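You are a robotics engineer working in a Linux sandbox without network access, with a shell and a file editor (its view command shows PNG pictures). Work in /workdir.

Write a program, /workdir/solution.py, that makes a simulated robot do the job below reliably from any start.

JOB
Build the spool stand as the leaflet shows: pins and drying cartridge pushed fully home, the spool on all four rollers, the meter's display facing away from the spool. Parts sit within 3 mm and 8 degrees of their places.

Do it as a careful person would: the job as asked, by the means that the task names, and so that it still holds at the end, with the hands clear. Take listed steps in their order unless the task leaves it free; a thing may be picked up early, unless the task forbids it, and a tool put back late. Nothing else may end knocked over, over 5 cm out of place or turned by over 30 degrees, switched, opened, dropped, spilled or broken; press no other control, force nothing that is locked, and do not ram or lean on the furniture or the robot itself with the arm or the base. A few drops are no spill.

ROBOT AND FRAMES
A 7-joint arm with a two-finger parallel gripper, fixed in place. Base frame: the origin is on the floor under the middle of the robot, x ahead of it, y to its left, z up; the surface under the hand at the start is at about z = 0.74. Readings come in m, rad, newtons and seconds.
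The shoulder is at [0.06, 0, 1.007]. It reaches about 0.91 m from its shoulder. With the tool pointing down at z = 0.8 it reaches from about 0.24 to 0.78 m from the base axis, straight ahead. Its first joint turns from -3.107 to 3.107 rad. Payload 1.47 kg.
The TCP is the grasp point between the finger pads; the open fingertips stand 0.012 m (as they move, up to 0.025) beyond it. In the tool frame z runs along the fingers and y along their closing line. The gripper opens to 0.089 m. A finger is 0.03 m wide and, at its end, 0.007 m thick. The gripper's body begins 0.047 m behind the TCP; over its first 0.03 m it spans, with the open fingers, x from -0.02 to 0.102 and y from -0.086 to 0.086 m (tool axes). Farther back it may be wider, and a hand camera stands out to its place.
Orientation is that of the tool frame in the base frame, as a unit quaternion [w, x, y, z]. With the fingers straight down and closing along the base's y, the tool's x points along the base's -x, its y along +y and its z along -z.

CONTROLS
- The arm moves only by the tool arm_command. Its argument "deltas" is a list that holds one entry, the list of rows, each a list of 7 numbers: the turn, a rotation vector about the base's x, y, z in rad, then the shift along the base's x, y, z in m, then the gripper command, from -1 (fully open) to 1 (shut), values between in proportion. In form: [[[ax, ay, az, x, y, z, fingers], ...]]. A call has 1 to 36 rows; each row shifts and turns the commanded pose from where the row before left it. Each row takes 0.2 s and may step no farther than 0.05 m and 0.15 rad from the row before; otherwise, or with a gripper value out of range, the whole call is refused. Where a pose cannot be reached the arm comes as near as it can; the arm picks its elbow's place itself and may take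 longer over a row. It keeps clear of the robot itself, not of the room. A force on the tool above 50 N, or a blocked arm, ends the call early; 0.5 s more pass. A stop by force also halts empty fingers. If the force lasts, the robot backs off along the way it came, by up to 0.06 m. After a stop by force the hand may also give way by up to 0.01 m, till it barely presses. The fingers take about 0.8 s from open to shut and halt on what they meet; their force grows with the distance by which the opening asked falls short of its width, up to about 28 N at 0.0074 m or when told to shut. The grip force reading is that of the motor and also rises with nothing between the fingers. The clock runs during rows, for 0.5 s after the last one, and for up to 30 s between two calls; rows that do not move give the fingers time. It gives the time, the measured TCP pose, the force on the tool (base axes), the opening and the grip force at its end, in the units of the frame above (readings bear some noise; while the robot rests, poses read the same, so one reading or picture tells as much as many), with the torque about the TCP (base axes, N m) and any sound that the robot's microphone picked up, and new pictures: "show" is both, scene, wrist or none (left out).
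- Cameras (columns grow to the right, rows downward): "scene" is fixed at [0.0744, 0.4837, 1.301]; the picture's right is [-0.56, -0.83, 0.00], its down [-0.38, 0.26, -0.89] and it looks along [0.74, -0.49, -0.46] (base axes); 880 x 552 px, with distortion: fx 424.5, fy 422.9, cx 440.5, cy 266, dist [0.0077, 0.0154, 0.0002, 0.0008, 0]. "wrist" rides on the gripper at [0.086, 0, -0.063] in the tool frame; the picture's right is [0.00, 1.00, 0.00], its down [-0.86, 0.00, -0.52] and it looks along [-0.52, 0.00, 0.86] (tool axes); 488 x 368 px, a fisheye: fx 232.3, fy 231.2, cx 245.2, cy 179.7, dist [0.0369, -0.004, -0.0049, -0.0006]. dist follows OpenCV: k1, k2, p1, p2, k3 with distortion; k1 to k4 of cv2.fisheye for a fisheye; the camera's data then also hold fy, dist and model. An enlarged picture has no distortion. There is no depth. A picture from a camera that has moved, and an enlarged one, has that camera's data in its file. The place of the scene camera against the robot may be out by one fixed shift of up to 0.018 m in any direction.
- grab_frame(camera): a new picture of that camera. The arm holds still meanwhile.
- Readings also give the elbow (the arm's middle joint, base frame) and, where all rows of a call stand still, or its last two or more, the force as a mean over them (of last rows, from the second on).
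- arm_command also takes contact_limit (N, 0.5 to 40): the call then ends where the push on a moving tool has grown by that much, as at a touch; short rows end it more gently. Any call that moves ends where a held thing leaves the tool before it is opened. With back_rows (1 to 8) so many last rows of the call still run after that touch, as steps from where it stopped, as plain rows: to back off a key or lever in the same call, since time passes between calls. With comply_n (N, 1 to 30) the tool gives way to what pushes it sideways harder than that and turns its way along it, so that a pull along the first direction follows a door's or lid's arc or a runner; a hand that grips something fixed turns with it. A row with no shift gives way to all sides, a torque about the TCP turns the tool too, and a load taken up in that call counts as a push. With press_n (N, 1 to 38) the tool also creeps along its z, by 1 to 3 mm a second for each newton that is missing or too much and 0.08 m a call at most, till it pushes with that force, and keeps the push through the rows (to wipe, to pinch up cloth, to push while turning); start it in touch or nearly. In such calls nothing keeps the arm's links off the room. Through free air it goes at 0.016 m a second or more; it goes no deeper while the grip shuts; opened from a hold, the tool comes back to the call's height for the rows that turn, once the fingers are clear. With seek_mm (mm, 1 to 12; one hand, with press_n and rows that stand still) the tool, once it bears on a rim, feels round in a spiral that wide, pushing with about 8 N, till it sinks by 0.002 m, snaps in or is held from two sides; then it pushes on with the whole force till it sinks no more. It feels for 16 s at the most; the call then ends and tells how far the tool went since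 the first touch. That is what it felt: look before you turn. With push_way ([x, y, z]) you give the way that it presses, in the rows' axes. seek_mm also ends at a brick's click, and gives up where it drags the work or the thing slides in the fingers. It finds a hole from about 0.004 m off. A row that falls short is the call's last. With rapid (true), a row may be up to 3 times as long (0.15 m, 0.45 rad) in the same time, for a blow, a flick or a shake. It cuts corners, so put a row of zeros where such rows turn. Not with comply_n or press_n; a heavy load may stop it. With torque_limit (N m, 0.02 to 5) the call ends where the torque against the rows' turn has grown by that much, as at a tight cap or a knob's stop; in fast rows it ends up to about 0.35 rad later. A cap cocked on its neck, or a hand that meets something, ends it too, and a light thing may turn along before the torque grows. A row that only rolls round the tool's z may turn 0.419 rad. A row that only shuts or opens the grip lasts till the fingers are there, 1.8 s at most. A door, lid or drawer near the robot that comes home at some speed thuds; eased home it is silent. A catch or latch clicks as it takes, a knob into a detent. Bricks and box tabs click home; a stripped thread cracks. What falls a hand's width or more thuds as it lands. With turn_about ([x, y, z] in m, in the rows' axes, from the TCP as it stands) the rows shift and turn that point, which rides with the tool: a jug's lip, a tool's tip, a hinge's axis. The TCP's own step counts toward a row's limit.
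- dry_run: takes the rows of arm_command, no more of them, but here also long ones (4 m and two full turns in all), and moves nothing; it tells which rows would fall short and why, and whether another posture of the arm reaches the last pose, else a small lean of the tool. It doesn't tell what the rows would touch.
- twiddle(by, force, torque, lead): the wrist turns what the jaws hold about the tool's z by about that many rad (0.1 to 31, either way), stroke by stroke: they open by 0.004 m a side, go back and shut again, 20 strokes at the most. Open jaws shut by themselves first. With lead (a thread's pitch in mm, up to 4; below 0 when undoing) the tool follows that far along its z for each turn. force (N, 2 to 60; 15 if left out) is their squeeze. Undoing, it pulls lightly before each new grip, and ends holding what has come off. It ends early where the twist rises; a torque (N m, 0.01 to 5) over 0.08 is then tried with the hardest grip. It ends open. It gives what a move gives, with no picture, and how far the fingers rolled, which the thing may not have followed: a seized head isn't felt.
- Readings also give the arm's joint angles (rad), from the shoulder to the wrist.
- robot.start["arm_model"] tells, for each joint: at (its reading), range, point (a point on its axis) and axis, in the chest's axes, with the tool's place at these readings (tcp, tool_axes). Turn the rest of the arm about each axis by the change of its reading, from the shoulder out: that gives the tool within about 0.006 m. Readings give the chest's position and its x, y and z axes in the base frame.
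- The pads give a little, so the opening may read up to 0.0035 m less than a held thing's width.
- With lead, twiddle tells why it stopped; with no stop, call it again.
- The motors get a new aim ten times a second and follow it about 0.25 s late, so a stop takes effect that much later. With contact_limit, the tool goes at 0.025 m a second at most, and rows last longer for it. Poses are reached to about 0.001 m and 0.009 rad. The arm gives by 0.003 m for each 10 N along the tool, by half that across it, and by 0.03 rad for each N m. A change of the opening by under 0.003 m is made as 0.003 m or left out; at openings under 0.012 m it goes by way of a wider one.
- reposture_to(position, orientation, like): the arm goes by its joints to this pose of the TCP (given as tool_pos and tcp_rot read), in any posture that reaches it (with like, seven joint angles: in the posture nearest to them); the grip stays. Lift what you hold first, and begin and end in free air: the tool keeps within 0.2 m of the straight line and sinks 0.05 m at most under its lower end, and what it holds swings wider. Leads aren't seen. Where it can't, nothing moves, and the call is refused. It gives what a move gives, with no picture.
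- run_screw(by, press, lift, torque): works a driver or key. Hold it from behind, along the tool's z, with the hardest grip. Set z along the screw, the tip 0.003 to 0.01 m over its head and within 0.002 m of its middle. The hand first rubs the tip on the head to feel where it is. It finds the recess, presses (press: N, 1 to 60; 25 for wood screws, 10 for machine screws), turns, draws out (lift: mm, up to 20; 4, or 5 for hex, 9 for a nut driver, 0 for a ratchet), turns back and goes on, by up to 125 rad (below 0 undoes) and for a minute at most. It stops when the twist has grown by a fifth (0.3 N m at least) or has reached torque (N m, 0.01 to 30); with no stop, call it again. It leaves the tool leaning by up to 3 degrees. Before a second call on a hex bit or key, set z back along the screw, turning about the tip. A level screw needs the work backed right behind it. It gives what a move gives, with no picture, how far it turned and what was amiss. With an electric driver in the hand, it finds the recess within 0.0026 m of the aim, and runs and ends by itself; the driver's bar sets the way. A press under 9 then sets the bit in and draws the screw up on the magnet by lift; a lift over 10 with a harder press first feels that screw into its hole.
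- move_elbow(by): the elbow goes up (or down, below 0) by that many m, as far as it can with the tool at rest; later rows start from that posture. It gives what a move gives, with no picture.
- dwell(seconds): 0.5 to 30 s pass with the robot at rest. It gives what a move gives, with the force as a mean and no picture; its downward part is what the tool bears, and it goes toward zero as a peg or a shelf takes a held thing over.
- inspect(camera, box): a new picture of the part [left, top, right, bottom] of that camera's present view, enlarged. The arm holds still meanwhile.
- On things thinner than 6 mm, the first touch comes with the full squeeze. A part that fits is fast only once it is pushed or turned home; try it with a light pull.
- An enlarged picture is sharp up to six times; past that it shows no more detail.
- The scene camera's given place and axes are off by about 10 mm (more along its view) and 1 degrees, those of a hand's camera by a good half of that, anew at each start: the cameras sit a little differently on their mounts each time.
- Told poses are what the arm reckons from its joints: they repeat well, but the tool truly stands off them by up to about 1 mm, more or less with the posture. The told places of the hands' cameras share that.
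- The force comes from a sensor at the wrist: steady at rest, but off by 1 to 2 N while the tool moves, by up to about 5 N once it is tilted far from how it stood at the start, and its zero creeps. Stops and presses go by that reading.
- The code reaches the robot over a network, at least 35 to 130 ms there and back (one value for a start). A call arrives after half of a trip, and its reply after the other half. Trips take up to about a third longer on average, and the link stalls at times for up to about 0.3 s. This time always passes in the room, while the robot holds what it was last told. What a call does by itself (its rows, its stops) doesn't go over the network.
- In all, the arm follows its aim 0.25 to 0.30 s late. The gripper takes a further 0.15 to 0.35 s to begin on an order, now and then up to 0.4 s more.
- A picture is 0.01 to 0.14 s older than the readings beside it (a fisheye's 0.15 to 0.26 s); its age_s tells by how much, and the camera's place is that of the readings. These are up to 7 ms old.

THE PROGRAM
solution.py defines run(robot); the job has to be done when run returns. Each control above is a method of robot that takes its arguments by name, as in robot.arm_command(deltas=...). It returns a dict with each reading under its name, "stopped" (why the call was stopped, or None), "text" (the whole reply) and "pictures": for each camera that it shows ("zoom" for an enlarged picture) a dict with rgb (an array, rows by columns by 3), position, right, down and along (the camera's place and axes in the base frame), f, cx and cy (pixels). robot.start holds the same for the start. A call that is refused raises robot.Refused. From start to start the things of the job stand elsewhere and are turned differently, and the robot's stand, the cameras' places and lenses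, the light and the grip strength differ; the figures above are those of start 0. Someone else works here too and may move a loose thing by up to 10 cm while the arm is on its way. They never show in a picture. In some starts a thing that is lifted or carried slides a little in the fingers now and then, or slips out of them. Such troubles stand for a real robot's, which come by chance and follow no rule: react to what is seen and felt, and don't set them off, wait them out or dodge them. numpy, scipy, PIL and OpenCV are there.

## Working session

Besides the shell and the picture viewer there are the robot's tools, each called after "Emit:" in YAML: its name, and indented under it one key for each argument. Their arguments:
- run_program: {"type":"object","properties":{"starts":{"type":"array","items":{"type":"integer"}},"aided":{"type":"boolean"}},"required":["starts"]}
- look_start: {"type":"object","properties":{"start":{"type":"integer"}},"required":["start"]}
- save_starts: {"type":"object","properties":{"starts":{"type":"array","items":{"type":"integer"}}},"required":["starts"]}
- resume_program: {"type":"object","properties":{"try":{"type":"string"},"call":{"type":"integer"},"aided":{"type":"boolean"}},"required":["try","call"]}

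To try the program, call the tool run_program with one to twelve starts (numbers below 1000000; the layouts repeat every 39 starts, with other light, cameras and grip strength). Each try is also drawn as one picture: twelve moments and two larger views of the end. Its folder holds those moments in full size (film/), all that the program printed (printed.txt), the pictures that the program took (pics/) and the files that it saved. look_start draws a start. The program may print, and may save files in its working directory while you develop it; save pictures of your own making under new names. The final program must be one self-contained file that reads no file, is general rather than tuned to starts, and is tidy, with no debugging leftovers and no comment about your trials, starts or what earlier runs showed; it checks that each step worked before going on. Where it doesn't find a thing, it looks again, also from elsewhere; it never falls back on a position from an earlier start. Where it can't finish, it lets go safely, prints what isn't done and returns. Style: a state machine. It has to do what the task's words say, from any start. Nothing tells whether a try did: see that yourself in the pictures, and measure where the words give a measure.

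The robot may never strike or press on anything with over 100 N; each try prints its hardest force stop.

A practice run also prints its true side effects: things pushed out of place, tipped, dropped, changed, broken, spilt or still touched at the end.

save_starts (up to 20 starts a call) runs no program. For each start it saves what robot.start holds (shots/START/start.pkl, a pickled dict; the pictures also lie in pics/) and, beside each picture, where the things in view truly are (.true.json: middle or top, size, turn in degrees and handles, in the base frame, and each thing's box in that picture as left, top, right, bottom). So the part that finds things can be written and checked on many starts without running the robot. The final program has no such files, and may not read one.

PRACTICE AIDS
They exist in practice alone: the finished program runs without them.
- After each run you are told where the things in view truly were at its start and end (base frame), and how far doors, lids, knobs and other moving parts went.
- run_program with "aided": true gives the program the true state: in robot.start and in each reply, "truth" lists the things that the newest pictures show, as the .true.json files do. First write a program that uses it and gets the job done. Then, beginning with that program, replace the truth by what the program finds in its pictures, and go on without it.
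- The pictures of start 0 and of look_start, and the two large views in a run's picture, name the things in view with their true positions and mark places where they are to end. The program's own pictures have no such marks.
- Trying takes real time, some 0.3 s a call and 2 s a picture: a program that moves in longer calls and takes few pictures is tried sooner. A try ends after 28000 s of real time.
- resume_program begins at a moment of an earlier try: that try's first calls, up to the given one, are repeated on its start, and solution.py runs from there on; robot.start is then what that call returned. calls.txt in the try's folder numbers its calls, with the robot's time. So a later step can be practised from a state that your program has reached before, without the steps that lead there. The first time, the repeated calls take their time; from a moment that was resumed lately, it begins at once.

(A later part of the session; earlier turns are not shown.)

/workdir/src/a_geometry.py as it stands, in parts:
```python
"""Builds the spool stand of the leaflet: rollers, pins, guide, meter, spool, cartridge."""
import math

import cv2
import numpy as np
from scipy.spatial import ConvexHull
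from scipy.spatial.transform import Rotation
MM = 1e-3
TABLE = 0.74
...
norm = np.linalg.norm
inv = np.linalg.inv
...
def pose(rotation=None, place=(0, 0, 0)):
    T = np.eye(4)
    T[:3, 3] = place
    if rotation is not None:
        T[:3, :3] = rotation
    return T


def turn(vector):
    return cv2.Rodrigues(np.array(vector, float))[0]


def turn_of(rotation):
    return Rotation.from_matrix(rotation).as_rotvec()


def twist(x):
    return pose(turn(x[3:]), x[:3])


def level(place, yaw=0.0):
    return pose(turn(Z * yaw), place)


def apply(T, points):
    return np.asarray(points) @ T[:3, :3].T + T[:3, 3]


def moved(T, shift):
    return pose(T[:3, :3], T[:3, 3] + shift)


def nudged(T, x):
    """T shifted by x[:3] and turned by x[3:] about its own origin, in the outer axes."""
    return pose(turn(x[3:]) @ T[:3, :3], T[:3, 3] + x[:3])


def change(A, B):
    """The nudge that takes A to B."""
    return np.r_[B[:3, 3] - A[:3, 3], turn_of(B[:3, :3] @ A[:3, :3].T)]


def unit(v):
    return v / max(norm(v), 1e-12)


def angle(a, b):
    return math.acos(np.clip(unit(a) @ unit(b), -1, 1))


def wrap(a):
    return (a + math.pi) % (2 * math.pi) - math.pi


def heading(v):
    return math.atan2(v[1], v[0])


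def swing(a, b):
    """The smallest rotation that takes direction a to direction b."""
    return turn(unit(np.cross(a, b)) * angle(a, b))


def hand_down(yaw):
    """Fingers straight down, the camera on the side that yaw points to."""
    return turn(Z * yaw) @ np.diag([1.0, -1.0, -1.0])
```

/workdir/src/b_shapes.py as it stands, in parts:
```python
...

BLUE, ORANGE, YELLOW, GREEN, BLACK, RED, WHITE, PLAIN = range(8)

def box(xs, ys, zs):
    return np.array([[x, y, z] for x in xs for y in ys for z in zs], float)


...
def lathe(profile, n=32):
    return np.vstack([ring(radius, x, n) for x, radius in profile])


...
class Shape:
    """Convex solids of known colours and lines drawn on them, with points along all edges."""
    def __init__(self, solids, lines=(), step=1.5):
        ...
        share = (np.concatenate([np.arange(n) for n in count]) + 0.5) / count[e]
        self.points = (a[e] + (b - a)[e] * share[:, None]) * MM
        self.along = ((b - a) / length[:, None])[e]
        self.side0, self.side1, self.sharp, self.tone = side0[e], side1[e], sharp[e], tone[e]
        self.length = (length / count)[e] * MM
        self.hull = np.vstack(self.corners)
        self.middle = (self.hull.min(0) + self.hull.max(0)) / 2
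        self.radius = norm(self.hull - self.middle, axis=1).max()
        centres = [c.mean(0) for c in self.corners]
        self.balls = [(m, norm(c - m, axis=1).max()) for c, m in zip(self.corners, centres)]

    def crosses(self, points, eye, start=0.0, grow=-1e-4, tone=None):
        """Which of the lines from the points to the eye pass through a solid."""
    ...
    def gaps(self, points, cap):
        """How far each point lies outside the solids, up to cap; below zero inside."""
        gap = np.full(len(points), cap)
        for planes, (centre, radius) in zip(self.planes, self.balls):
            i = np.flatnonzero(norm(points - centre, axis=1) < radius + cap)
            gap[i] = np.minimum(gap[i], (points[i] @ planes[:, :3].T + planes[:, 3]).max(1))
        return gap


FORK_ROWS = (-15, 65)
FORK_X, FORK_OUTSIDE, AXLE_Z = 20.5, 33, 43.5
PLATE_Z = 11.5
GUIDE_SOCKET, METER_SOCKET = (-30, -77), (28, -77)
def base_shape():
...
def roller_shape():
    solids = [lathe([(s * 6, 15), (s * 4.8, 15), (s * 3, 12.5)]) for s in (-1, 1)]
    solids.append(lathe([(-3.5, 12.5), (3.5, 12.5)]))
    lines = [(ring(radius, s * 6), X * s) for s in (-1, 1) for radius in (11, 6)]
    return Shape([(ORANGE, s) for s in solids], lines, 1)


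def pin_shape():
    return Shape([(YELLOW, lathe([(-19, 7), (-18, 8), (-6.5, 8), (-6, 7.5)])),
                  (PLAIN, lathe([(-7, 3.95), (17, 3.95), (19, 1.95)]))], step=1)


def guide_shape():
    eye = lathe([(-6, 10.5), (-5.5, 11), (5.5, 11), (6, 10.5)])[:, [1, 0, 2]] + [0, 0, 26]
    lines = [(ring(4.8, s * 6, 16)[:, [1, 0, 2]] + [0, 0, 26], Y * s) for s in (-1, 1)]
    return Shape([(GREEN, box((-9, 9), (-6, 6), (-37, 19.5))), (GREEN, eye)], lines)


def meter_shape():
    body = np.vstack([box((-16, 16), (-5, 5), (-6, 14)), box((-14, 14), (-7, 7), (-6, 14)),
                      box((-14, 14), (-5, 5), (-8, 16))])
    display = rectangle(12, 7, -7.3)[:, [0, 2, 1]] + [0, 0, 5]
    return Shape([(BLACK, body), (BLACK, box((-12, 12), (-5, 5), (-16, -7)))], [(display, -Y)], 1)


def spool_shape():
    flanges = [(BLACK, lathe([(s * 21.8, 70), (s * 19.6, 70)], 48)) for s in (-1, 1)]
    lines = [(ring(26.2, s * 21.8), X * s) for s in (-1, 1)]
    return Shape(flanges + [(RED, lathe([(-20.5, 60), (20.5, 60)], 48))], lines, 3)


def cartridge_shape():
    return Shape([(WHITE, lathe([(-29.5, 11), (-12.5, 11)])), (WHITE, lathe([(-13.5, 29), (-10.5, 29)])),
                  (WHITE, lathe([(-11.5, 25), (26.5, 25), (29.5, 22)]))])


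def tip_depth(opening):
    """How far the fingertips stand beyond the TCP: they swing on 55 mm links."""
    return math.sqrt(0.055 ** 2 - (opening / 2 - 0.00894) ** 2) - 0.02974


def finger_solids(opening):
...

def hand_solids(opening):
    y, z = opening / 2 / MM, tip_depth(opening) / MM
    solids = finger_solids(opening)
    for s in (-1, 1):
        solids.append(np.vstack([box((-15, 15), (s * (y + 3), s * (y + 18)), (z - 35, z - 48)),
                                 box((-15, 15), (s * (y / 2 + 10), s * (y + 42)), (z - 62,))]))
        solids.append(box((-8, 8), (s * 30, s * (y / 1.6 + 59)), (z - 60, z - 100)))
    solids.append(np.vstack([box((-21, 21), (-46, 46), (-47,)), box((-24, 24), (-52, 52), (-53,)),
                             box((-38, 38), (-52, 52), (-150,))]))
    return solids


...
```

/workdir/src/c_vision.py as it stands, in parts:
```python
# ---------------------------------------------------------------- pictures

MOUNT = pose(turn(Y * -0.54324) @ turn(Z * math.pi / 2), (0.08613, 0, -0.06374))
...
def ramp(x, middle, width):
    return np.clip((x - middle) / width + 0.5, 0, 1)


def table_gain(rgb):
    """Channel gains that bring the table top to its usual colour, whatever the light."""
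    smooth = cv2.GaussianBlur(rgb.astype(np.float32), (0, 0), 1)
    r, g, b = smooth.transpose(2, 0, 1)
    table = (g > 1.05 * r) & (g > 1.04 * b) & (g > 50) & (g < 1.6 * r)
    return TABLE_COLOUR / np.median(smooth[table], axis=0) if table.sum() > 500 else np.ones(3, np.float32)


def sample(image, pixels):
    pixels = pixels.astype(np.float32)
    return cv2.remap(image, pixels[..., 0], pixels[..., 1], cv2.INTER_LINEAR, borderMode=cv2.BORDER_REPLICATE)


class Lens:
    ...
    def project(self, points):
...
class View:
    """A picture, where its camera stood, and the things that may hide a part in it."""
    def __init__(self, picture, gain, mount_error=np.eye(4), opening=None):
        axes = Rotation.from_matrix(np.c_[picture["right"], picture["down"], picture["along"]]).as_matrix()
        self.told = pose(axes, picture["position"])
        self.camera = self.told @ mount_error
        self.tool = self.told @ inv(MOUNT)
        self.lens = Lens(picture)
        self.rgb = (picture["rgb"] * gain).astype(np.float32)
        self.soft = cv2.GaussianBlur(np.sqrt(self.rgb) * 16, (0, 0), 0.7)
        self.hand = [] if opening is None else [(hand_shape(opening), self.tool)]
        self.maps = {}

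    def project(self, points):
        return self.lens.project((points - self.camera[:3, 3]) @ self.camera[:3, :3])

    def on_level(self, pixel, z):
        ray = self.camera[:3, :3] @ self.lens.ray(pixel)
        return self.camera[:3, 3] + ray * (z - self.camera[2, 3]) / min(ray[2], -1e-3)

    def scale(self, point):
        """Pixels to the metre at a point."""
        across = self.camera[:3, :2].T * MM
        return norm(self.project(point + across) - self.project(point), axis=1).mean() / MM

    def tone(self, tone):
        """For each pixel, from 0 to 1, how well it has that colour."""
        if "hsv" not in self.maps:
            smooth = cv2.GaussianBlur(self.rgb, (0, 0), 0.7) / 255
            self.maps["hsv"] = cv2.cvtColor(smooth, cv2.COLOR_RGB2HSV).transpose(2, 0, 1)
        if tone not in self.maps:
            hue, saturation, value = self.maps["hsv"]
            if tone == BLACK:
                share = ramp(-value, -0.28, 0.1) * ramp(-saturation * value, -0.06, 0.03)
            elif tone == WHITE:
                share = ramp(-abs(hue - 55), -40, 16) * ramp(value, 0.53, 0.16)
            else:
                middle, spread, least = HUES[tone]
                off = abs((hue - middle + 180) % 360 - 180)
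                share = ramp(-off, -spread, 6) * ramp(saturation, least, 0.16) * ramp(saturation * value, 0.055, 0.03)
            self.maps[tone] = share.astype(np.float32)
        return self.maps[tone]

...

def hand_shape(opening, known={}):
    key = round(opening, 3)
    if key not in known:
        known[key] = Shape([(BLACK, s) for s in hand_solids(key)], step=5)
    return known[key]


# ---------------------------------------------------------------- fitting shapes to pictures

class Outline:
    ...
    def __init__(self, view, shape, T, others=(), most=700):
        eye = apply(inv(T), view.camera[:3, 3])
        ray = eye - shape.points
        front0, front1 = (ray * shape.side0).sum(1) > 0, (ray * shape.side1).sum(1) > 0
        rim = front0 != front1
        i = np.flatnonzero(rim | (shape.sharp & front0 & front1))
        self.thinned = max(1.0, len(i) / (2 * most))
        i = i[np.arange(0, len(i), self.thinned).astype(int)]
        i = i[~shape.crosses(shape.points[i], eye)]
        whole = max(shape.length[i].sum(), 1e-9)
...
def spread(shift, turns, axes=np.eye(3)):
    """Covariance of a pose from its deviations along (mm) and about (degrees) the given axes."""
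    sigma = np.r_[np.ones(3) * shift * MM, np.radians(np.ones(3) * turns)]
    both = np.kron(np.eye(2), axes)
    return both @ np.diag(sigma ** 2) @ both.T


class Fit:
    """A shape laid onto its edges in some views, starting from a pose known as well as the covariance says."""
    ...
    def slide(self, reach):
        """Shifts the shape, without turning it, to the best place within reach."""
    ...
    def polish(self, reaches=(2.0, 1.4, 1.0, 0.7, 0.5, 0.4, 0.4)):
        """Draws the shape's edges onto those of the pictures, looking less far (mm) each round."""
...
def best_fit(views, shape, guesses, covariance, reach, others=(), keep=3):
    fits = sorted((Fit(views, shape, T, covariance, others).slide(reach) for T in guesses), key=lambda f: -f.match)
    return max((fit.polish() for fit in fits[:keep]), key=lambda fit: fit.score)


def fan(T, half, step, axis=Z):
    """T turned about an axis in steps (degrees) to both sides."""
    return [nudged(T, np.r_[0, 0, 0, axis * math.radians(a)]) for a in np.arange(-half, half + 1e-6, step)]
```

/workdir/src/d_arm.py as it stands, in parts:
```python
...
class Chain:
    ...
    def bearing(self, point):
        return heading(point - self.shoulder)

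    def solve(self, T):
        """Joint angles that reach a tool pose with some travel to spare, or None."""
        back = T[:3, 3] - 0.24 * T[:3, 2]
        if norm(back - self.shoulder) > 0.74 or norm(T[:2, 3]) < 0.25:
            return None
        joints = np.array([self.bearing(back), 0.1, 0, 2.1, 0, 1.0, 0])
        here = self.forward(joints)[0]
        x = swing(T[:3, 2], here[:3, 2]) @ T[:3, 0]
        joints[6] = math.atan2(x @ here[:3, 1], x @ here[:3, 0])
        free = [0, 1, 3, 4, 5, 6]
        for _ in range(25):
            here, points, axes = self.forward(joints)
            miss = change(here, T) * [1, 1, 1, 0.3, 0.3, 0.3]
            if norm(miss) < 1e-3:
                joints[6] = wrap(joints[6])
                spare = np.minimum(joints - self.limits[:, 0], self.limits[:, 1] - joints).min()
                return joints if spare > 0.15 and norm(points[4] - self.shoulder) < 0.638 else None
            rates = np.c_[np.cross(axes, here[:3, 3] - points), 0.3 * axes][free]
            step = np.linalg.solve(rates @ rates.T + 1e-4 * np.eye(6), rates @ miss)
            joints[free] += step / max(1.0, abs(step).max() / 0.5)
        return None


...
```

View /workdir/dev/a.png

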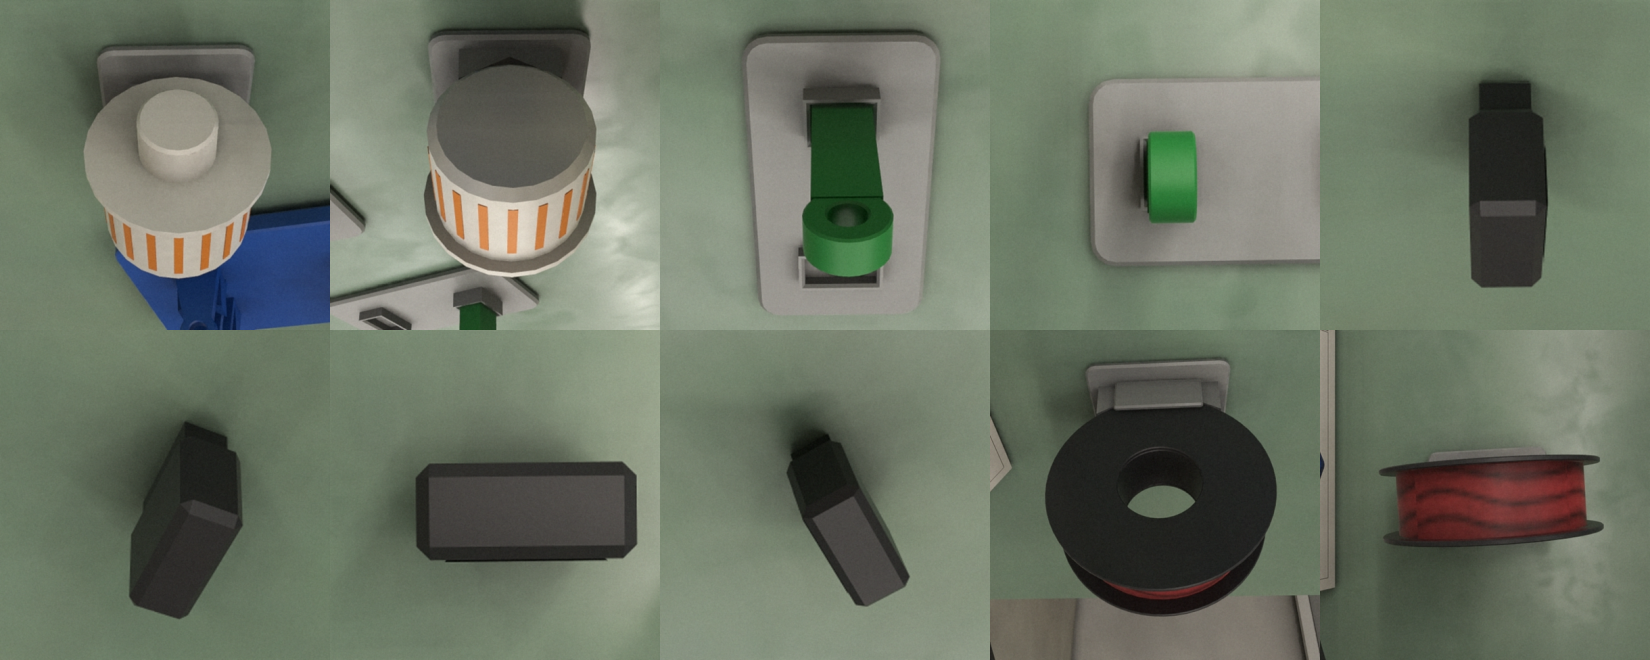

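```bash
cd /workdir; python3 - <<'E'
s=open('src/a_geometry.py').read()
s=s.replace("import math\n","import math\nfrom collections import Counter, namedtuple\n")
s=s.replace("from scipy.spatial import ConvexHull","from scipy.optimize import least_squares\nfrom scipy.spatial import ConvexHull")
s=s.replace('''def hand_down(yaw):''','''def apart(A, B):
    """Distance and angle between two poses."""
    way = change(A, B)
    return norm(way[:3]), norm(way[3:])


def hand_down(yaw):''')
open('src/a_geometry.py','w').write(s)

s=open('src/b_shapes.py').read()
s=s.replace("BLUE, ORANGE, YELLOW, GREEN, BLACK, RED, WHITE, PLAIN = range(8)","BLUE, ORANGE, YELLOW, GREEN, BLACK, RED, WHITE, MAT, PLAIN = range(9)")
s=s.replace('''        centres = [c.mean(0) for c in self.corners]
''','''        self.sparse = self.points[np.unique(np.round(self.points / (2.5 * step * MM)), axis=0, return_index=True)[1]]
        centres = [c.mean(0) for c in self.corners]
''')
s=s.replace('''            gap[i] = np.minimum(gap[i], (points[i] @ planes[:, :3].T + planes[:, 3]).max(1))
''','''            if len(i):
                gap[i] = np.minimum(gap[i], (points[i] @ planes[:, :3].T + planes[:, 3]).max(1))
''')
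i=s.index('def hand_solids')
s=s[:i]+'''def body_solids(opening):
    y, z = opening / 2 / MM, tip_depth(opening) / MM
    solids = [np.vstack([box((-21, 21), (-46, 46), (-47,)), box((-24, 24), (-52, 52), (-53,)),
                         box((-38, 38), (-52, 52), (-150,))])]
    for s in (-1, 1):
        solids.append(np.vstack([box((-15, 15), (s * (y + 3), s * (y + 18)), (z - 35, z - 48)),
                                 box((-15, 15), (s * (y / 2 + 10), s * (y + 42)), (z - 62,))]))
        solids.append(box((-8, 8), (s * 30, s * (y / 1.6 + 59)), (z - 60, z - 100)))
    return solids


def wrist_solids():
    camera = np.vstack([box((68,), (-22, 22), (-70,)), box((102,), (-22, 22), (-50,)),
                        box((90,), (-22, 22), (-108,)), box((124,), (-22, 22), (-88,))])
    stalk = np.vstack([box((20,), (-12, 12), (-105, -145)), box((95,), (-12, 12), (-75, -110))])
    wrist = lathe([(-150, 52), (-190, 125), (-300, 125)], 12)[:, [1, 2, 0]]
    return [camera, stalk, box((-58, -20), (-28, 28), (-82, -130)), wrist]


Hand = namedtuple("Hand", "seen fingers bulk")


@functools.lru_cache(None)
def hand_shapes(millimetres):
    """The hand at an opening: what its camera sees of it, its fingers, and all that lies behind them."""
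    fingers, body = finger_solids(millimetres * MM), body_solids(millimetres * MM)
    return Hand(*(Shape([(BLACK, solid) for solid in solids], step=step)
                  for solids, step in ((fingers + body, 5), (fingers, 1.2), (body + wrist_solids(), 4))))


def leaflet_shape():
    """The room that the leaflet takes up behind the middle of its lower edge."""
    return Shape([(WHITE, np.vstack([box((-235, 235), (-8, 200), (0,)), box((-235, 235), (140, 200), (270,))]))], step=6)


BASE = base_shape()
LEAFLET = leaflet_shape()


'''
open('src/b_shapes.py','w').write(s)
s=open('src/a_geometry.py').read()
s=s.replace("import math\n","import functools\nimport math\n")
open('src/a_geometry.py','w').write(s)

s=open('src/c_vision.py').read()
i=s.index('def hand_shape'); j=s.index('# ---------------------------------------------------------------- fitting')
s=s[:i]+s[j:]
s=s.replace("[(hand_shape(opening), self.tool)]","[(hand_shapes(round(opening / MM)).seen, self.tool)]")
s=s.replace("def table_gain(rgb):","def table_gain(rgb, otherwise):")
s=s.replace("if table.sum() > 500 else np.ones(3, np.float32)","if table.mean() > 0.1 else otherwise")
s=s.replace('''                share = ramp(-abs(hue - 55), -40, 16) * ramp(value, 0.53, 0.16)
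''','''                warm = ramp(-abs(hue - 45), -30, 16) * ramp(value, 0.56, 0.12)
                share = np.maximum(warm, 0.45 * ramp(-saturation, -0.11, 0.05) * ramp(value, 0.25, 0.1))
            elif tone == MAT:
                share = ramp(-abs(hue - 112), -32, 10) * ramp(-abs(saturation - 0.23), -0.13, 0.04)
''')
s=s.replace('''    def on_level(self, pixel, z):
        ray = self.camera[:3, :3] @ self.lens.ray(pixel)
        return self.camera[:3, 3] + ray * (z - self.camera[2, 3]) / min(ray[2], -1e-3)
''','''    def on_level(self, pixel, z):
        ray = self.camera[:3, :3] @ self.lens.ray(pixel)
        return self.eye + ray * (z - self.eye[2]) / min(ray[2], -1e-3)

    def shows(self, points, others=()):
        """Which points lie in the picture, hidden neither by the hand nor by other shapes."""
        shown = self.lens.shows(self.project(points)) & ((points - self.eye) @ self.camera[:3, 2] > 0)
        for shape, T in [*self.hand, *others]:
            shown &= ~shape.crosses(apply(inv(T), points), apply(inv(T), self.eye), grow=2 * MM)
        return shown
''')
s=s.replace("        self.tool = self.told @ inv(MOUNT)\n","        self.eye = self.camera[:3, 3]\n        self.tool = self.told @ inv(MOUNT)\n")
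s=s.replace("self.lens.project((points - self.camera[:3, 3]) @","self.lens.project((points - self.eye) @")
s=s.replace("eye = apply(inv(T), view.camera[:3, 3])","eye = apply(inv(T), view.eye)")
open('src/c_vision.py','w').write(s)
E
cat > src/e_parts.py <<'E'
# ---------------------------------------------------------------- the parts and the leaflet's steps

Grip = namedtuple("Grip", "T width cost")
Rest = namedtuple("Rest", "rotation height period")
Step = namedtuple("Step", "name kind seat")
UPRIGHT, ON_END, ON_FACE = np.eye(3), turn(Y * math.pi / 2), turn(X * math.pi / 2)
LEANS = (0, 15, 30, 45)
BOTH_WAYS = (0, -15, 15, -30, 30, -45, 45)


def grips(point, forward, width, leans, beyond, room=99, cost=0.0):
    """Ways to hold a part at a point, in its own axes (mm, degrees).

    The fingers come down leaning towards forward, end beyond the point, and stay within room of it on that side.
    """
    found = []
    for lean in np.radians(leans):
        s, c = math.sin(lean), math.cos(lean)
        approach, across = forward * s - Z * c, forward * c + Z * s
        depth = min(beyond, (room - 3 * c) / s) if s > 0 else beyond
        back = max(0, 16 - (room - depth * s) / c)
        place = (np.array(point) + approach * depth - across * back) * MM - approach * tip_depth(width * MM)
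        found += [Grip(pose(np.c_[x, np.cross(approach, x), approach], place), width * MM, cost)
                  for x in (across, -across)]
    return found


class Kind:
    """What is known of a sort of part. Round parts lie along their x axis; lengths are given in mm."""

    def __init__(self, name, shape, tones, areas, rests, grips, entry, is_round=False, reversible=False,
                 pushed=False, stand=None):
        self.name, self.shape, self.tones, self.areas, self.rests, self.grips = name, shape, tones, areas, rests, grips
        self.entry, self.is_round, self.pushed = entry * MM, is_round, pushed
        rolls = np.radians(np.arange(0, 360, 10)) if is_round else [0]
        self.twins = [level((0, 0, 0), yaw) @ pose(turn(X * roll))
                      for yaw in ([0, math.pi] if reversible else [0]) for roll in rolls]
        self.stand = stand and Shape([(PLAIN, box(*stand))], step=2)

    def like(self, T, other):
        """Of the poses that look the same as T, the one nearest to the other."""
        T = min((T @ twin for twin in self.twins), key=lambda twin: -np.trace(twin[:3, :3].T @ other[:3, :3]))
        return pose(swing(other[:3, 0], T[:3, 0]) @ other[:3, :3], T[:3, 3]) if self.is_round else T


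ROLLER = Kind("roller", roller_shape(), [ORANGE], (90, 1100), [Rest(UPRIGHT, 21, 180), Rest(ON_END, 7, 1)],
              grips((0, 0, 0), X, 30, LEANS, 8) + grips((0, 0, 0), X, 30, (30, 45, 60), 8, 4.8, 1),
              entry=23.5, is_round=True, reversible=True, stand=((-9.5, 9.5), (-10.5, 10.5), (-24, -9)))
PIN = Kind("pin", pin_shape(), [YELLOW], (60, 500), [Rest(UPRIGHT, 23.5, 360), Rest(turn(Y * 0.13), 7, 360)],
           grips((-12.5, 0, 0), X, 16, LEANS, 6, 4.5),
           entry=25, is_round=True, pushed=True, stand=((-16, 14), (-4.5, 4.5), (-24, -4)))
GUIDE = Kind("guide", guide_shape(), [GREEN], (120, 2000),
             [Rest(UPRIGHT, 41, 180), Rest(ON_FACE, 6, 360), Rest(ON_END, 10, 360)],
             grips((0, 0, 26), X, 12, LEANS, 14) + grips((0, 0, 18), X, 12, (45, 60), 8, 8, 1)
             + grips((0, 0, 2), Y, 18, (45, 60), 8, 4.8, 1),
             entry=12, reversible=True, stand=((-12, 12), (-9, 9), (-42, -29)))
METER = Kind("meter", meter_shape(), [BLACK], (200, 1700),
             [Rest(turn(axis * quarter * math.pi / 2), 7 if axis is X and quarter % 2 else 16, 360)
              for axis, quarter in ((X, 0), (X, 1), (X, 2), (X, 3), (Y, 1), (Y, 3))],
             grips((0, 0, 6), X, 14, (0, -15, 15), 8) + grips((0, 0, 8), X, 14, BOTH_WAYS[3:], 3, cost=0.3)
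             + grips((0, 0, 6), Y, 32, BOTH_WAYS[:5], 7, cost=0.5)
             + grips((0, 0, 10), Y, 32, (45, 60), 6, 5.8, 1) + grips((0, 0, 10), -Y, 32, (45, 60), 6, 5.8, 1),
             entry=8)
SPOOL = Kind("spool", spool_shape(), [RED, BLACK], (3500, 26000), [Rest(UPRIGHT, 85, 180), Rest(ON_END, 22, 1)],
             grips((0, 0, 48), Y, 44, [0], 18),
             entry=8, is_round=True, reversible=True, stand=((-40, 40), (-50, 50), (-88, -57)))
CARTRIDGE = Kind("cartridge", cartridge_shape(), [WHITE], (700, 5000),
                 [Rest(UPRIGHT, 34, 360), Rest(ON_END, 29.5, 1)],
                 grips((-21.5, 0, 0), X, 22, LEANS + (60,), 8, 6),
                 entry=40, is_round=True, pushed=True, stand=((-22, 32), (-27, 27), (-36, -20)))
KINDS = [SPOOL, CARTRIDGE, ROLLER, PIN, GUIDE, METER]


def seat(x, y, z, yaw=0.0):
    return level(np.array([x, y, z]) * MM, yaw)


FORKS = [(side, y) for y in FORK_ROWS for side in (-1, 1)]
HUB_Y = sum(FORK_ROWS) / 2
HUB_Z = AXLE_Z + math.sqrt(82.5 ** 2 - (FORK_ROWS[1] - HUB_Y) ** 2)
SPOOL_STEP = Step("spool", SPOOL, 0)
SEATS = {**{(f"roller {n + 1}", ROLLER): seat(side * FORK_X, y, AXLE_Z - 0.7) for n, (side, y) in enumerate(FORKS)},
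         **{(f"pin {n + 1}", PIN): seat(side * (FORK_OUTSIDE - 6), y, AXLE_Z, math.pi * (side > 0))
            for n, (side, y) in enumerate(FORKS)},
         ("guide", GUIDE): seat(*GUIDE_SOCKET, PLATE_Z + 37),
         ("meter", METER): seat(*METER_SOCKET, PLATE_Z + 16),
         ("spool", SPOOL): seat(0, HUB_Y, HUB_Z),
         ("cartridge", CARTRIDGE): seat(11.4, HUB_Y, HUB_Z, math.pi)}
STEPS = [Step(name, kind, T) for (name, kind), T in SEATS.items()]


E
python3 - <<'E'
s=open('/workdir/src/e_parts.py').read()
i=s.index('SPOOL_STEP'); 
s=s[:i]+'''STEPS = [*(Step(f"roller {n + 1}", ROLLER, seat(side * FORK_X, y, AXLE_Z - 0.7)) for n, (side, y) in enumerate(FORKS)),
         *(Step(f"pin {n + 1}", PIN, seat(side * (FORK_OUTSIDE - 6), y, AXLE_Z, math.pi * (side > 0)))
           for n, (side, y) in enumerate(FORKS)),
         Step("guide", GUIDE, seat(*GUIDE_SOCKET, PLATE_Z + 37)),
         Step("meter", METER, seat(*METER_SOCKET, PLATE_Z + 16)),
         Step("spool", SPOOL, seat(0, HUB_Y, HUB_Z)),
         Step("cartridge", CARTRIDGE, seat(11.4, HUB_Y, HUB_Z, math.pi))]


'''
open('/workdir/src/e_parts.py','w').write(s)
E
cat > src/f_world.py <<'E'
# ---------------------------------------------------------------- the work place and ways through it

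FAR = 0.02
STAND_OFF = 0.05
JAW_ROOM = 0.012


class Thing:
    """A loose part, and the holder that it was found in, if any."""

    def __init__(self, kind, T):
        self.kind, self.T = kind, T
        self.stand = None


def backed(T, distance):
    """A tool pose drawn back along the fingers."""
    return moved(T, -distance * T[:3, 2])


def lean_cost(T):
    lean = angle(T[:3, 2], -Z)
    return (lean / 0.55) ** 2 if lean < 1.2 else math.inf


def gap_between(shape, T, solids):
    """The least distance, up to FAR, from a shape to the table and to some solids."""
    least = min(FAR, apply(T, shape.hull)[:, 2].min() - TABLE)
    for other, place in solids:
        there = inv(place) @ T
        if least > 0 and norm(apply(there, shape.middle) - other.middle) < shape.radius + other.radius + FAR:
            for a, b, b_in_a in ((other, shape, there), (shape, other, inv(there))):
                points = apply(b_in_a, b.sparse)
                points = points[((points > a.hull.min(0) - FAR) & (points < a.hull.max(0) + FAR)).all(1)]
                least = a.gaps(points, FAR).min(initial=least) if len(points) else least
    return least


class World:
    """Where things are believed to be, and where the hand can go among them."""

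    def __init__(self, chain):
        self.chain = chain
        self.base = self.leaflet = self.table = None
        self.loose, self.stands = [], []
        self.seated = {}

    def built(self, without=None):
        """The base and the parts on it, as shapes with their poses."""
        parts = [(step.kind.shape, self.base @ self.seated[step.name]) for step in STEPS
                 if step.name in self.seated and step is not without]
        return [] if self.base is None else [(BASE, self.base)] + parts

    def solids(self):
        leaflet = [] if self.leaflet is None else [(LEAFLET, self.leaflet)]
        return leaflet + self.built() + self.stands + [(thing.kind.shape, thing.T) for thing in self.loose]

    def add(self, thing):
        self.loose.append(thing)
        raised = apply(thing.T, thing.kind.shape.hull)[:, 2].min() > TABLE + 3 * MM
        if thing.kind.stand and raised and abs(thing.T[2, 0]) < 0.1 and not self.over_base(thing.T[:3, 3]):
            thing.stand = (thing.kind.stand, level(thing.T[:3, 3], heading(thing.T[:3, 0])))
            self.stands.append(thing.stand)

    def forget(self, thing):
        self.loose.remove(thing)
        self.stands = [stand for stand in self.stands if stand is not thing.stand]

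    def over_base(self, point):
        return (abs(apply(inv(self.base), point)[:2]) < [0.06, 0.1]).all()

    def over_table(self, point, margin=0.0):
        return cv2.pointPolygonTest(self.table, (float(point[0]), float(point[1])), True) > margin

    def goal(self, step):
        """Where a step's part belongs; the cartridge goes by where the spool really sits."""
        if step.kind is CARTRIDGE and "spool" in self.seated:
            return self.base @ self.seated["spool"] @ inv(STEPS[-2].seat) @ step.seat
        return self.base @ step.seat

    def gaps(self, T, opening, solids):
        hand = hand_shapes(round(opening / MM))
        return gap_between(hand.fingers, T, solids), gap_between(hand.bulk, T, solids)

    def strain(self, T, opening, back):
        """The cost of working at a tool pose that is come to from a little way back; infinite if it can't be."""
        if apply(T, hand_shapes(round(opening / MM)).fingers.hull)[:, 2].min() < TABLE + 0.5 * MM:
            return math.inf
        postures = [self.chain.solve(near) for near in (T, moved(T, back), moved(T, Z * 0.05))]
        if any(joints is None for joints in postures):
            return math.inf
        solids = self.solids()
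        fingers, bulk = np.min([self.gaps(moved(T, back * t), opening, solids) for t in (0, 0.5, 1)], axis=0)
        if fingers < 0.5 * MM or bulk < 3 * MM:
            return math.inf
        return 0.3 * (postures[0][6] / 3) ** 4 + 0.6 * (1 - bulk / FAR) ** 2 + 0.5 * max(0, 1.0 - postures[0][3])

    def cheapest(self, poses, opening, back=lambda T: -STAND_OFF * T[:3, 2], limit=math.inf):
        """Of some tool poses, the best one to work at and its cost; no pose if all cost more than the limit."""
        best = None
        for T in sorted(poses, key=lean_cost):
            if lean_cost(T) >= limit:
                break
            cost = lean_cost(T) + self.strain(T, opening, back(T))
            if cost < limit:
                best, limit = T, cost
        return best, (math.inf if best is None else limit)

    def placing(self, kind, goal, held, width, limit=math.inf):
        """The best tool pose that brings a part, held so in the hand, to a goal."""
        way = goal[:3, 0] if kind.pushed else -Z
        return self.cheapest([goal @ twin @ inv(held) for twin in kind.twins], width + JAW_ROOM,
                             lambda T: -way * (kind.entry + 0.005), limit)

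    def grasping(self, thing, goal):
        """The best grip that both takes a part and brings it to a goal, its tool pose, and the cost."""
        kind, best, limit = thing.kind, (None, None), math.inf
        upright = kind.like(thing.T, level((0, 0, 0), heading(thing.T[:3, 0])))
        for grip in sorted(kind.grips, key=lambda grip: grip.cost):
            T, taking = self.cheapest([upright @ twin @ grip.T for twin in kind.twins], grip.width + JAW_ROOM,
                                      limit=limit - grip.cost)
            if T is not None:
                cost = grip.cost + taking + self.placing(kind, goal, inv(grip.T), grip.width, limit - grip.cost - taking)[1]
                if cost < limit:
                    best, limit = (grip, T), cost
        return *best, limit

    def route(self, start, roll, goal, opening, load):
        """Poses that lead up, across and down to a goal, as low as is clear; roll is the last joint's angle."""
        joints, solids = self.chain.solve(goal), self.solids()
        if joints is None:
            return None
        spin = wrap(self.chain.bearing(goal[:3, 3]) - self.chain.bearing(start[:3, 3])) - (joints[6] - roll)
        D = goal[:3, :3] @ start[:3, :3].T
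        spin += wrap(math.atan2(D[1, 0] - D[0, 1], D[0, 0] + D[1, 1]) - spin)
        rest = turn_of(start[:3, :3].T @ turn(-Z * spin) @ goal[:3, :3])

        def clear(T, margin):
            carried = FAR if load is None or margin == 0 else gap_between(load[0], T @ load[1], solids)
            return min(carried, *self.gaps(T, opening, solids)) > margin

        for height in np.arange(max(start[2, 3], goal[2, 3]), max(start[2, 3], goal[2, 3], 1.12) + 0.01, 0.025):
            for pull in (0, 0.04, 0.1):
                a, b = (np.r_[T[:2, 3] - pull * unit(T[:2, 3]), height] for T in (start, goal))
                count = 1 + int(max(norm(b - a) / 0.03, abs(spin) / 0.2, norm(rest) / 0.2))
                across = []
                for t in np.linspace(0, 1, count + 1):
                    place = a + t * (b - a)
                    place[:2] *= max(1.0, min(0.32, norm(a[:2]), norm(b[:2])) / norm(place[:2]))
                    across.append(pose(turn(Z * spin * t) @ start[:3, :3] @ turn(rest * t), place))
                legs = [nudged(p, change(p, q) * t) for p, q in ((start, across[0]), (across[-1], goal))
                        for t in (0.25, 0.5, 0.75)]
                if (self.chain.solve(across[-1]) is not None and self.chain.within_reach(across[0])
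                        and all(clear(T, 0.015) for T in across) and all(clear(T, 0) for T in legs)):
                    return across + [goal]
        return None


E
python3 - <<'E'
s=open('/workdir/src/d_arm.py').read()
s=s.replace('''    def solve(self, T):
        """Joint angles that reach a tool pose with some travel to spare, or None."""
        back = T[:3, 3] - 0.24 * T[:3, 2]
        if norm(back - self.shoulder) > 0.74 or norm(T[:2, 3]) < 0.25:
            return None
        joints = np.array([self.bearing(back), 0.1, 0, 2.1, 0, 1.0, 0])
''','''    def within_reach(self, T):
        return norm(T[:3, 3] - 0.247 * T[:3, 2] - self.shoulder) < 0.71 and norm(T[:2, 3]) > 0.25

    def solve(self, T):
        """Joint angles that reach a tool pose with some travel to spare, or None."""
        if not self.within_reach(T):
            return None
        joints = np.array([self.bearing(T[:3, 3] - 0.15 * T[:3, 2]), 0.1, 0, 2.1, 0, 1.0, 0])
''')
open('/workdir/src/d_arm.py','w').write(s)
E
cat > src/g_eyes.py <<'E'
# ---------------------------------------------------------------- looking

GOOD_FIT = 0.85
CELL = 0.01


class Eyes:
    """Takes pictures with the hand's camera."""

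    def __init__(self, arm):
        self.arm = arm
        picture = arm.robot.start["pictures"]["wrist"]
        self.lens = Lens(picture)
        self.gain = table_gain(picture["rgb"], np.ones(3, np.float32))
        self.mount_error = np.eye(4)

    def view(self, picture):
        self.gain = table_gain(picture["rgb"], self.gain)
        return View(picture, self.gain, self.mount_error, self.arm.opening)

    def frame(self):
        return self.view(self.arm.robot.grab_frame(camera="wrist")["pictures"]["wrist"])

    def zoom(self, point, radius):
        there = apply(inv(self.arm.tool @ MOUNT @ self.mount_error), point)
        half = np.clip(self.lens.focal[0] * math.atan(radius / norm(there)), 24, self.lens.size[1] / 2 - 1)
        middle = np.clip(self.lens.project(there), half, self.lens.size - half)
        window = [int(v) for v in (*(middle - half), *(middle + half))]
        return self.view(self.arm.robot.inspect(camera="wrist", box=window)["pictures"]["zoom"])

    def calibrate(self, fits):
        """Finds how the camera sits on its mount from views of the base, which lies flat; gives the base's pose."""
        seen = [(fit.views[0].told, inv(fit.views[0].camera) @ fit.T) for fit in fits]

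        def misses(x):
            base = level((*x[6:8], TABLE), x[8])
            each = [change(told @ twist(x[:6]) @ there, base) / np.repeat([0.0005, 0.003], 3) for told, there in seen]
            return np.r_[np.ravel(each), x[:6] / np.repeat([0.008, 0.015], 3)]

        first = fits[0].T
        found = least_squares(misses, np.r_[np.zeros(6), first[:2, 3], heading(first[:3, 0])], loss="soft_l1")
        if abs(misses(found.x)).max() > 6:
            return None
        self.mount_error = twist(found.x[:6])
        return level((*found.x[6:8], TABLE), found.x[8])


def viewpoint(point, yaw, lean, distance):
    """The tool pose that aims the camera at a point; lean tilts the fingers towards the camera's side."""
    rotation = hand_down(yaw) @ turn(Y * lean)
    return pose(rotation, point - rotation @ (MOUNT[:3, 3] + distance * MOUNT[:3, 2]))


def blobs(view, tones, height):
    """Patches of some colours: where each would be at a height over the table, and its area in square mm."""
    mask = (np.max([view.tone(tone) for tone in tones], axis=0) > 0.5).astype(np.uint8)
    if WHITE in tones or len(tones) > 1:
        mask = cv2.morphologyEx(mask, cv2.MORPH_CLOSE, np.ones((3, 3), np.uint8))
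    _, _, stats, middles = cv2.connectedComponentsWithStats(mask)
    found = []
    for pixels, middle in zip(stats[1:, cv2.CC_STAT_AREA], middles[1:]):
        if pixels >= 8:
            point = view.on_level(middle, TABLE + height * MM)
            if norm(point[:2]) < 1.1:
                found.append((point, pixels / (view.scale(point) * MM) ** 2))
    return found


def chart(views, tone, points):
    """How much each point has a colour, as a mean over the views that show it."""
    shown = np.array([view.shows(points) for view in views])
    shares = [sample(view.tone(tone), view.project(points).reshape(-1, 10, 2)).ravel() for view in views]
    return (shown * shares).sum(0) / np.maximum(shown.sum(0), 1)


def map_table(views):
    """The table top's outline, and the pose of the leaflet that stands on it if one is seen."""
    steps = np.arange(-110, 110) * CELL
    points = np.stack([*np.meshgrid(steps, steps), np.full((len(steps),) * 2, TABLE)], -1)
    mat, paper = (chart(views, tone, points.reshape(-1, 3)).reshape(points.shape[:2]).astype(np.float32)
                  for tone in (MAT, WHITE))
    top = cv2.morphologyEx((mat > 0.5).astype(np.uint8), cv2.MORPH_OPEN, np.ones((3, 3), np.uint8))
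    count, labels, stats, _ = cv2.connectedComponentsWithStats(top)
    if count < 2:
        return None, None
    top = labels == 1 + stats[1:, cv2.CC_STAT_AREA].argmax()
    outline = cv2.convexHull(points[top][:, :2].astype(np.float32))
    edge = points[(cv2.dilate(top.astype(np.uint8), np.ones((5, 5))) > 0) & (cv2.dilate(paper, np.ones((5, 5))) > 0.6)]
    along = np.linspace(-0.2, 0.2, 15)
    marks = [(paper - mat, [(x, 0.012) for x in along]), (mat - paper, [(x, -0.012) for x in along]),
             (mat - paper, [(x, y) for x in (-0.25, -0.23, 0.23, 0.25) for y in (0, 0.01)])]
    best, leaflet = 1.5, None
    for yaw in np.radians(np.arange(0, 360, 2)):
        R = turn(Z * yaw)
        spots = edge[edge @ R[:, 1] > 0.6 * norm(edge[:, :2], axis=1)]
        if len(spots):
            score = sum(sample(image, (spots[:, None, :2] + np.array(offsets) @ R[:2, :2].T - steps[0]) / CELL).mean(1)
                        for image, offsets in marks)
            if score.max() > best:
                best, leaflet = score.max(), pose(R, spots[score.argmax()])
    return outline, leaflet


def flat(T):
    return level((*T[:2, 3], TABLE), heading(T[:3, 0]))


def find_base(views, others):
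    patches = [(area, point, view) for view in views for point, area in blobs(view, [BLUE], 15) if area > 8000]
    if not patches:
        return None
    _, point, view = max(patches, key=lambda patch: patch[0])
    guesses = fan(level((*point[:2], TABLE)), 180, 6)
    fit = best_fit([view], BASE, guesses, spread([30, 30, 4], [0.5, 0.5, 5]), 0.04, others, keep=6)
    return flat(fit.T) if fit.score > 0.6 else None


def doubt(kind, T, shift, turns, axes=np.eye(3)):
    """The covariance of a part's pose; a round part is not let roll, as that can't be seen."""
    covariance = spread(shift, turns, axes)
    if kind.is_round:
        keep = np.eye(6)
        keep[3:, 3:] -= 0.999 * np.outer(T[:3, 0], T[:3, 0])
        covariance = keep @ covariance @ keep
    return covariance


def identify(view, kind, point, others):
    """The best fit of a part near a point, in any of the ways that it can rest."""
    fits = []
    for rest in kind.rests:
        place = view.on_level(view.project(point), TABLE + rest.height * MM)
        for yaw in np.radians(np.arange(0, rest.period, 12)):
            T = pose(turn(Z * yaw) @ rest.rotation, place)
            fits.append(Fit([view], kind.shape, T, doubt(kind, T, [20, 20, 6], [3, 3, 10]), others))
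    fits = sorted((fit.slide(0.012 + 0.35 * kind.shape.radius) for fit in fits), key=lambda fit: -fit.match)
    return max((fit.polish((4, 3)).polish() for fit in fits[:8]), key=lambda fit: fit.score)


E
echo
```

```text
(no output)
```

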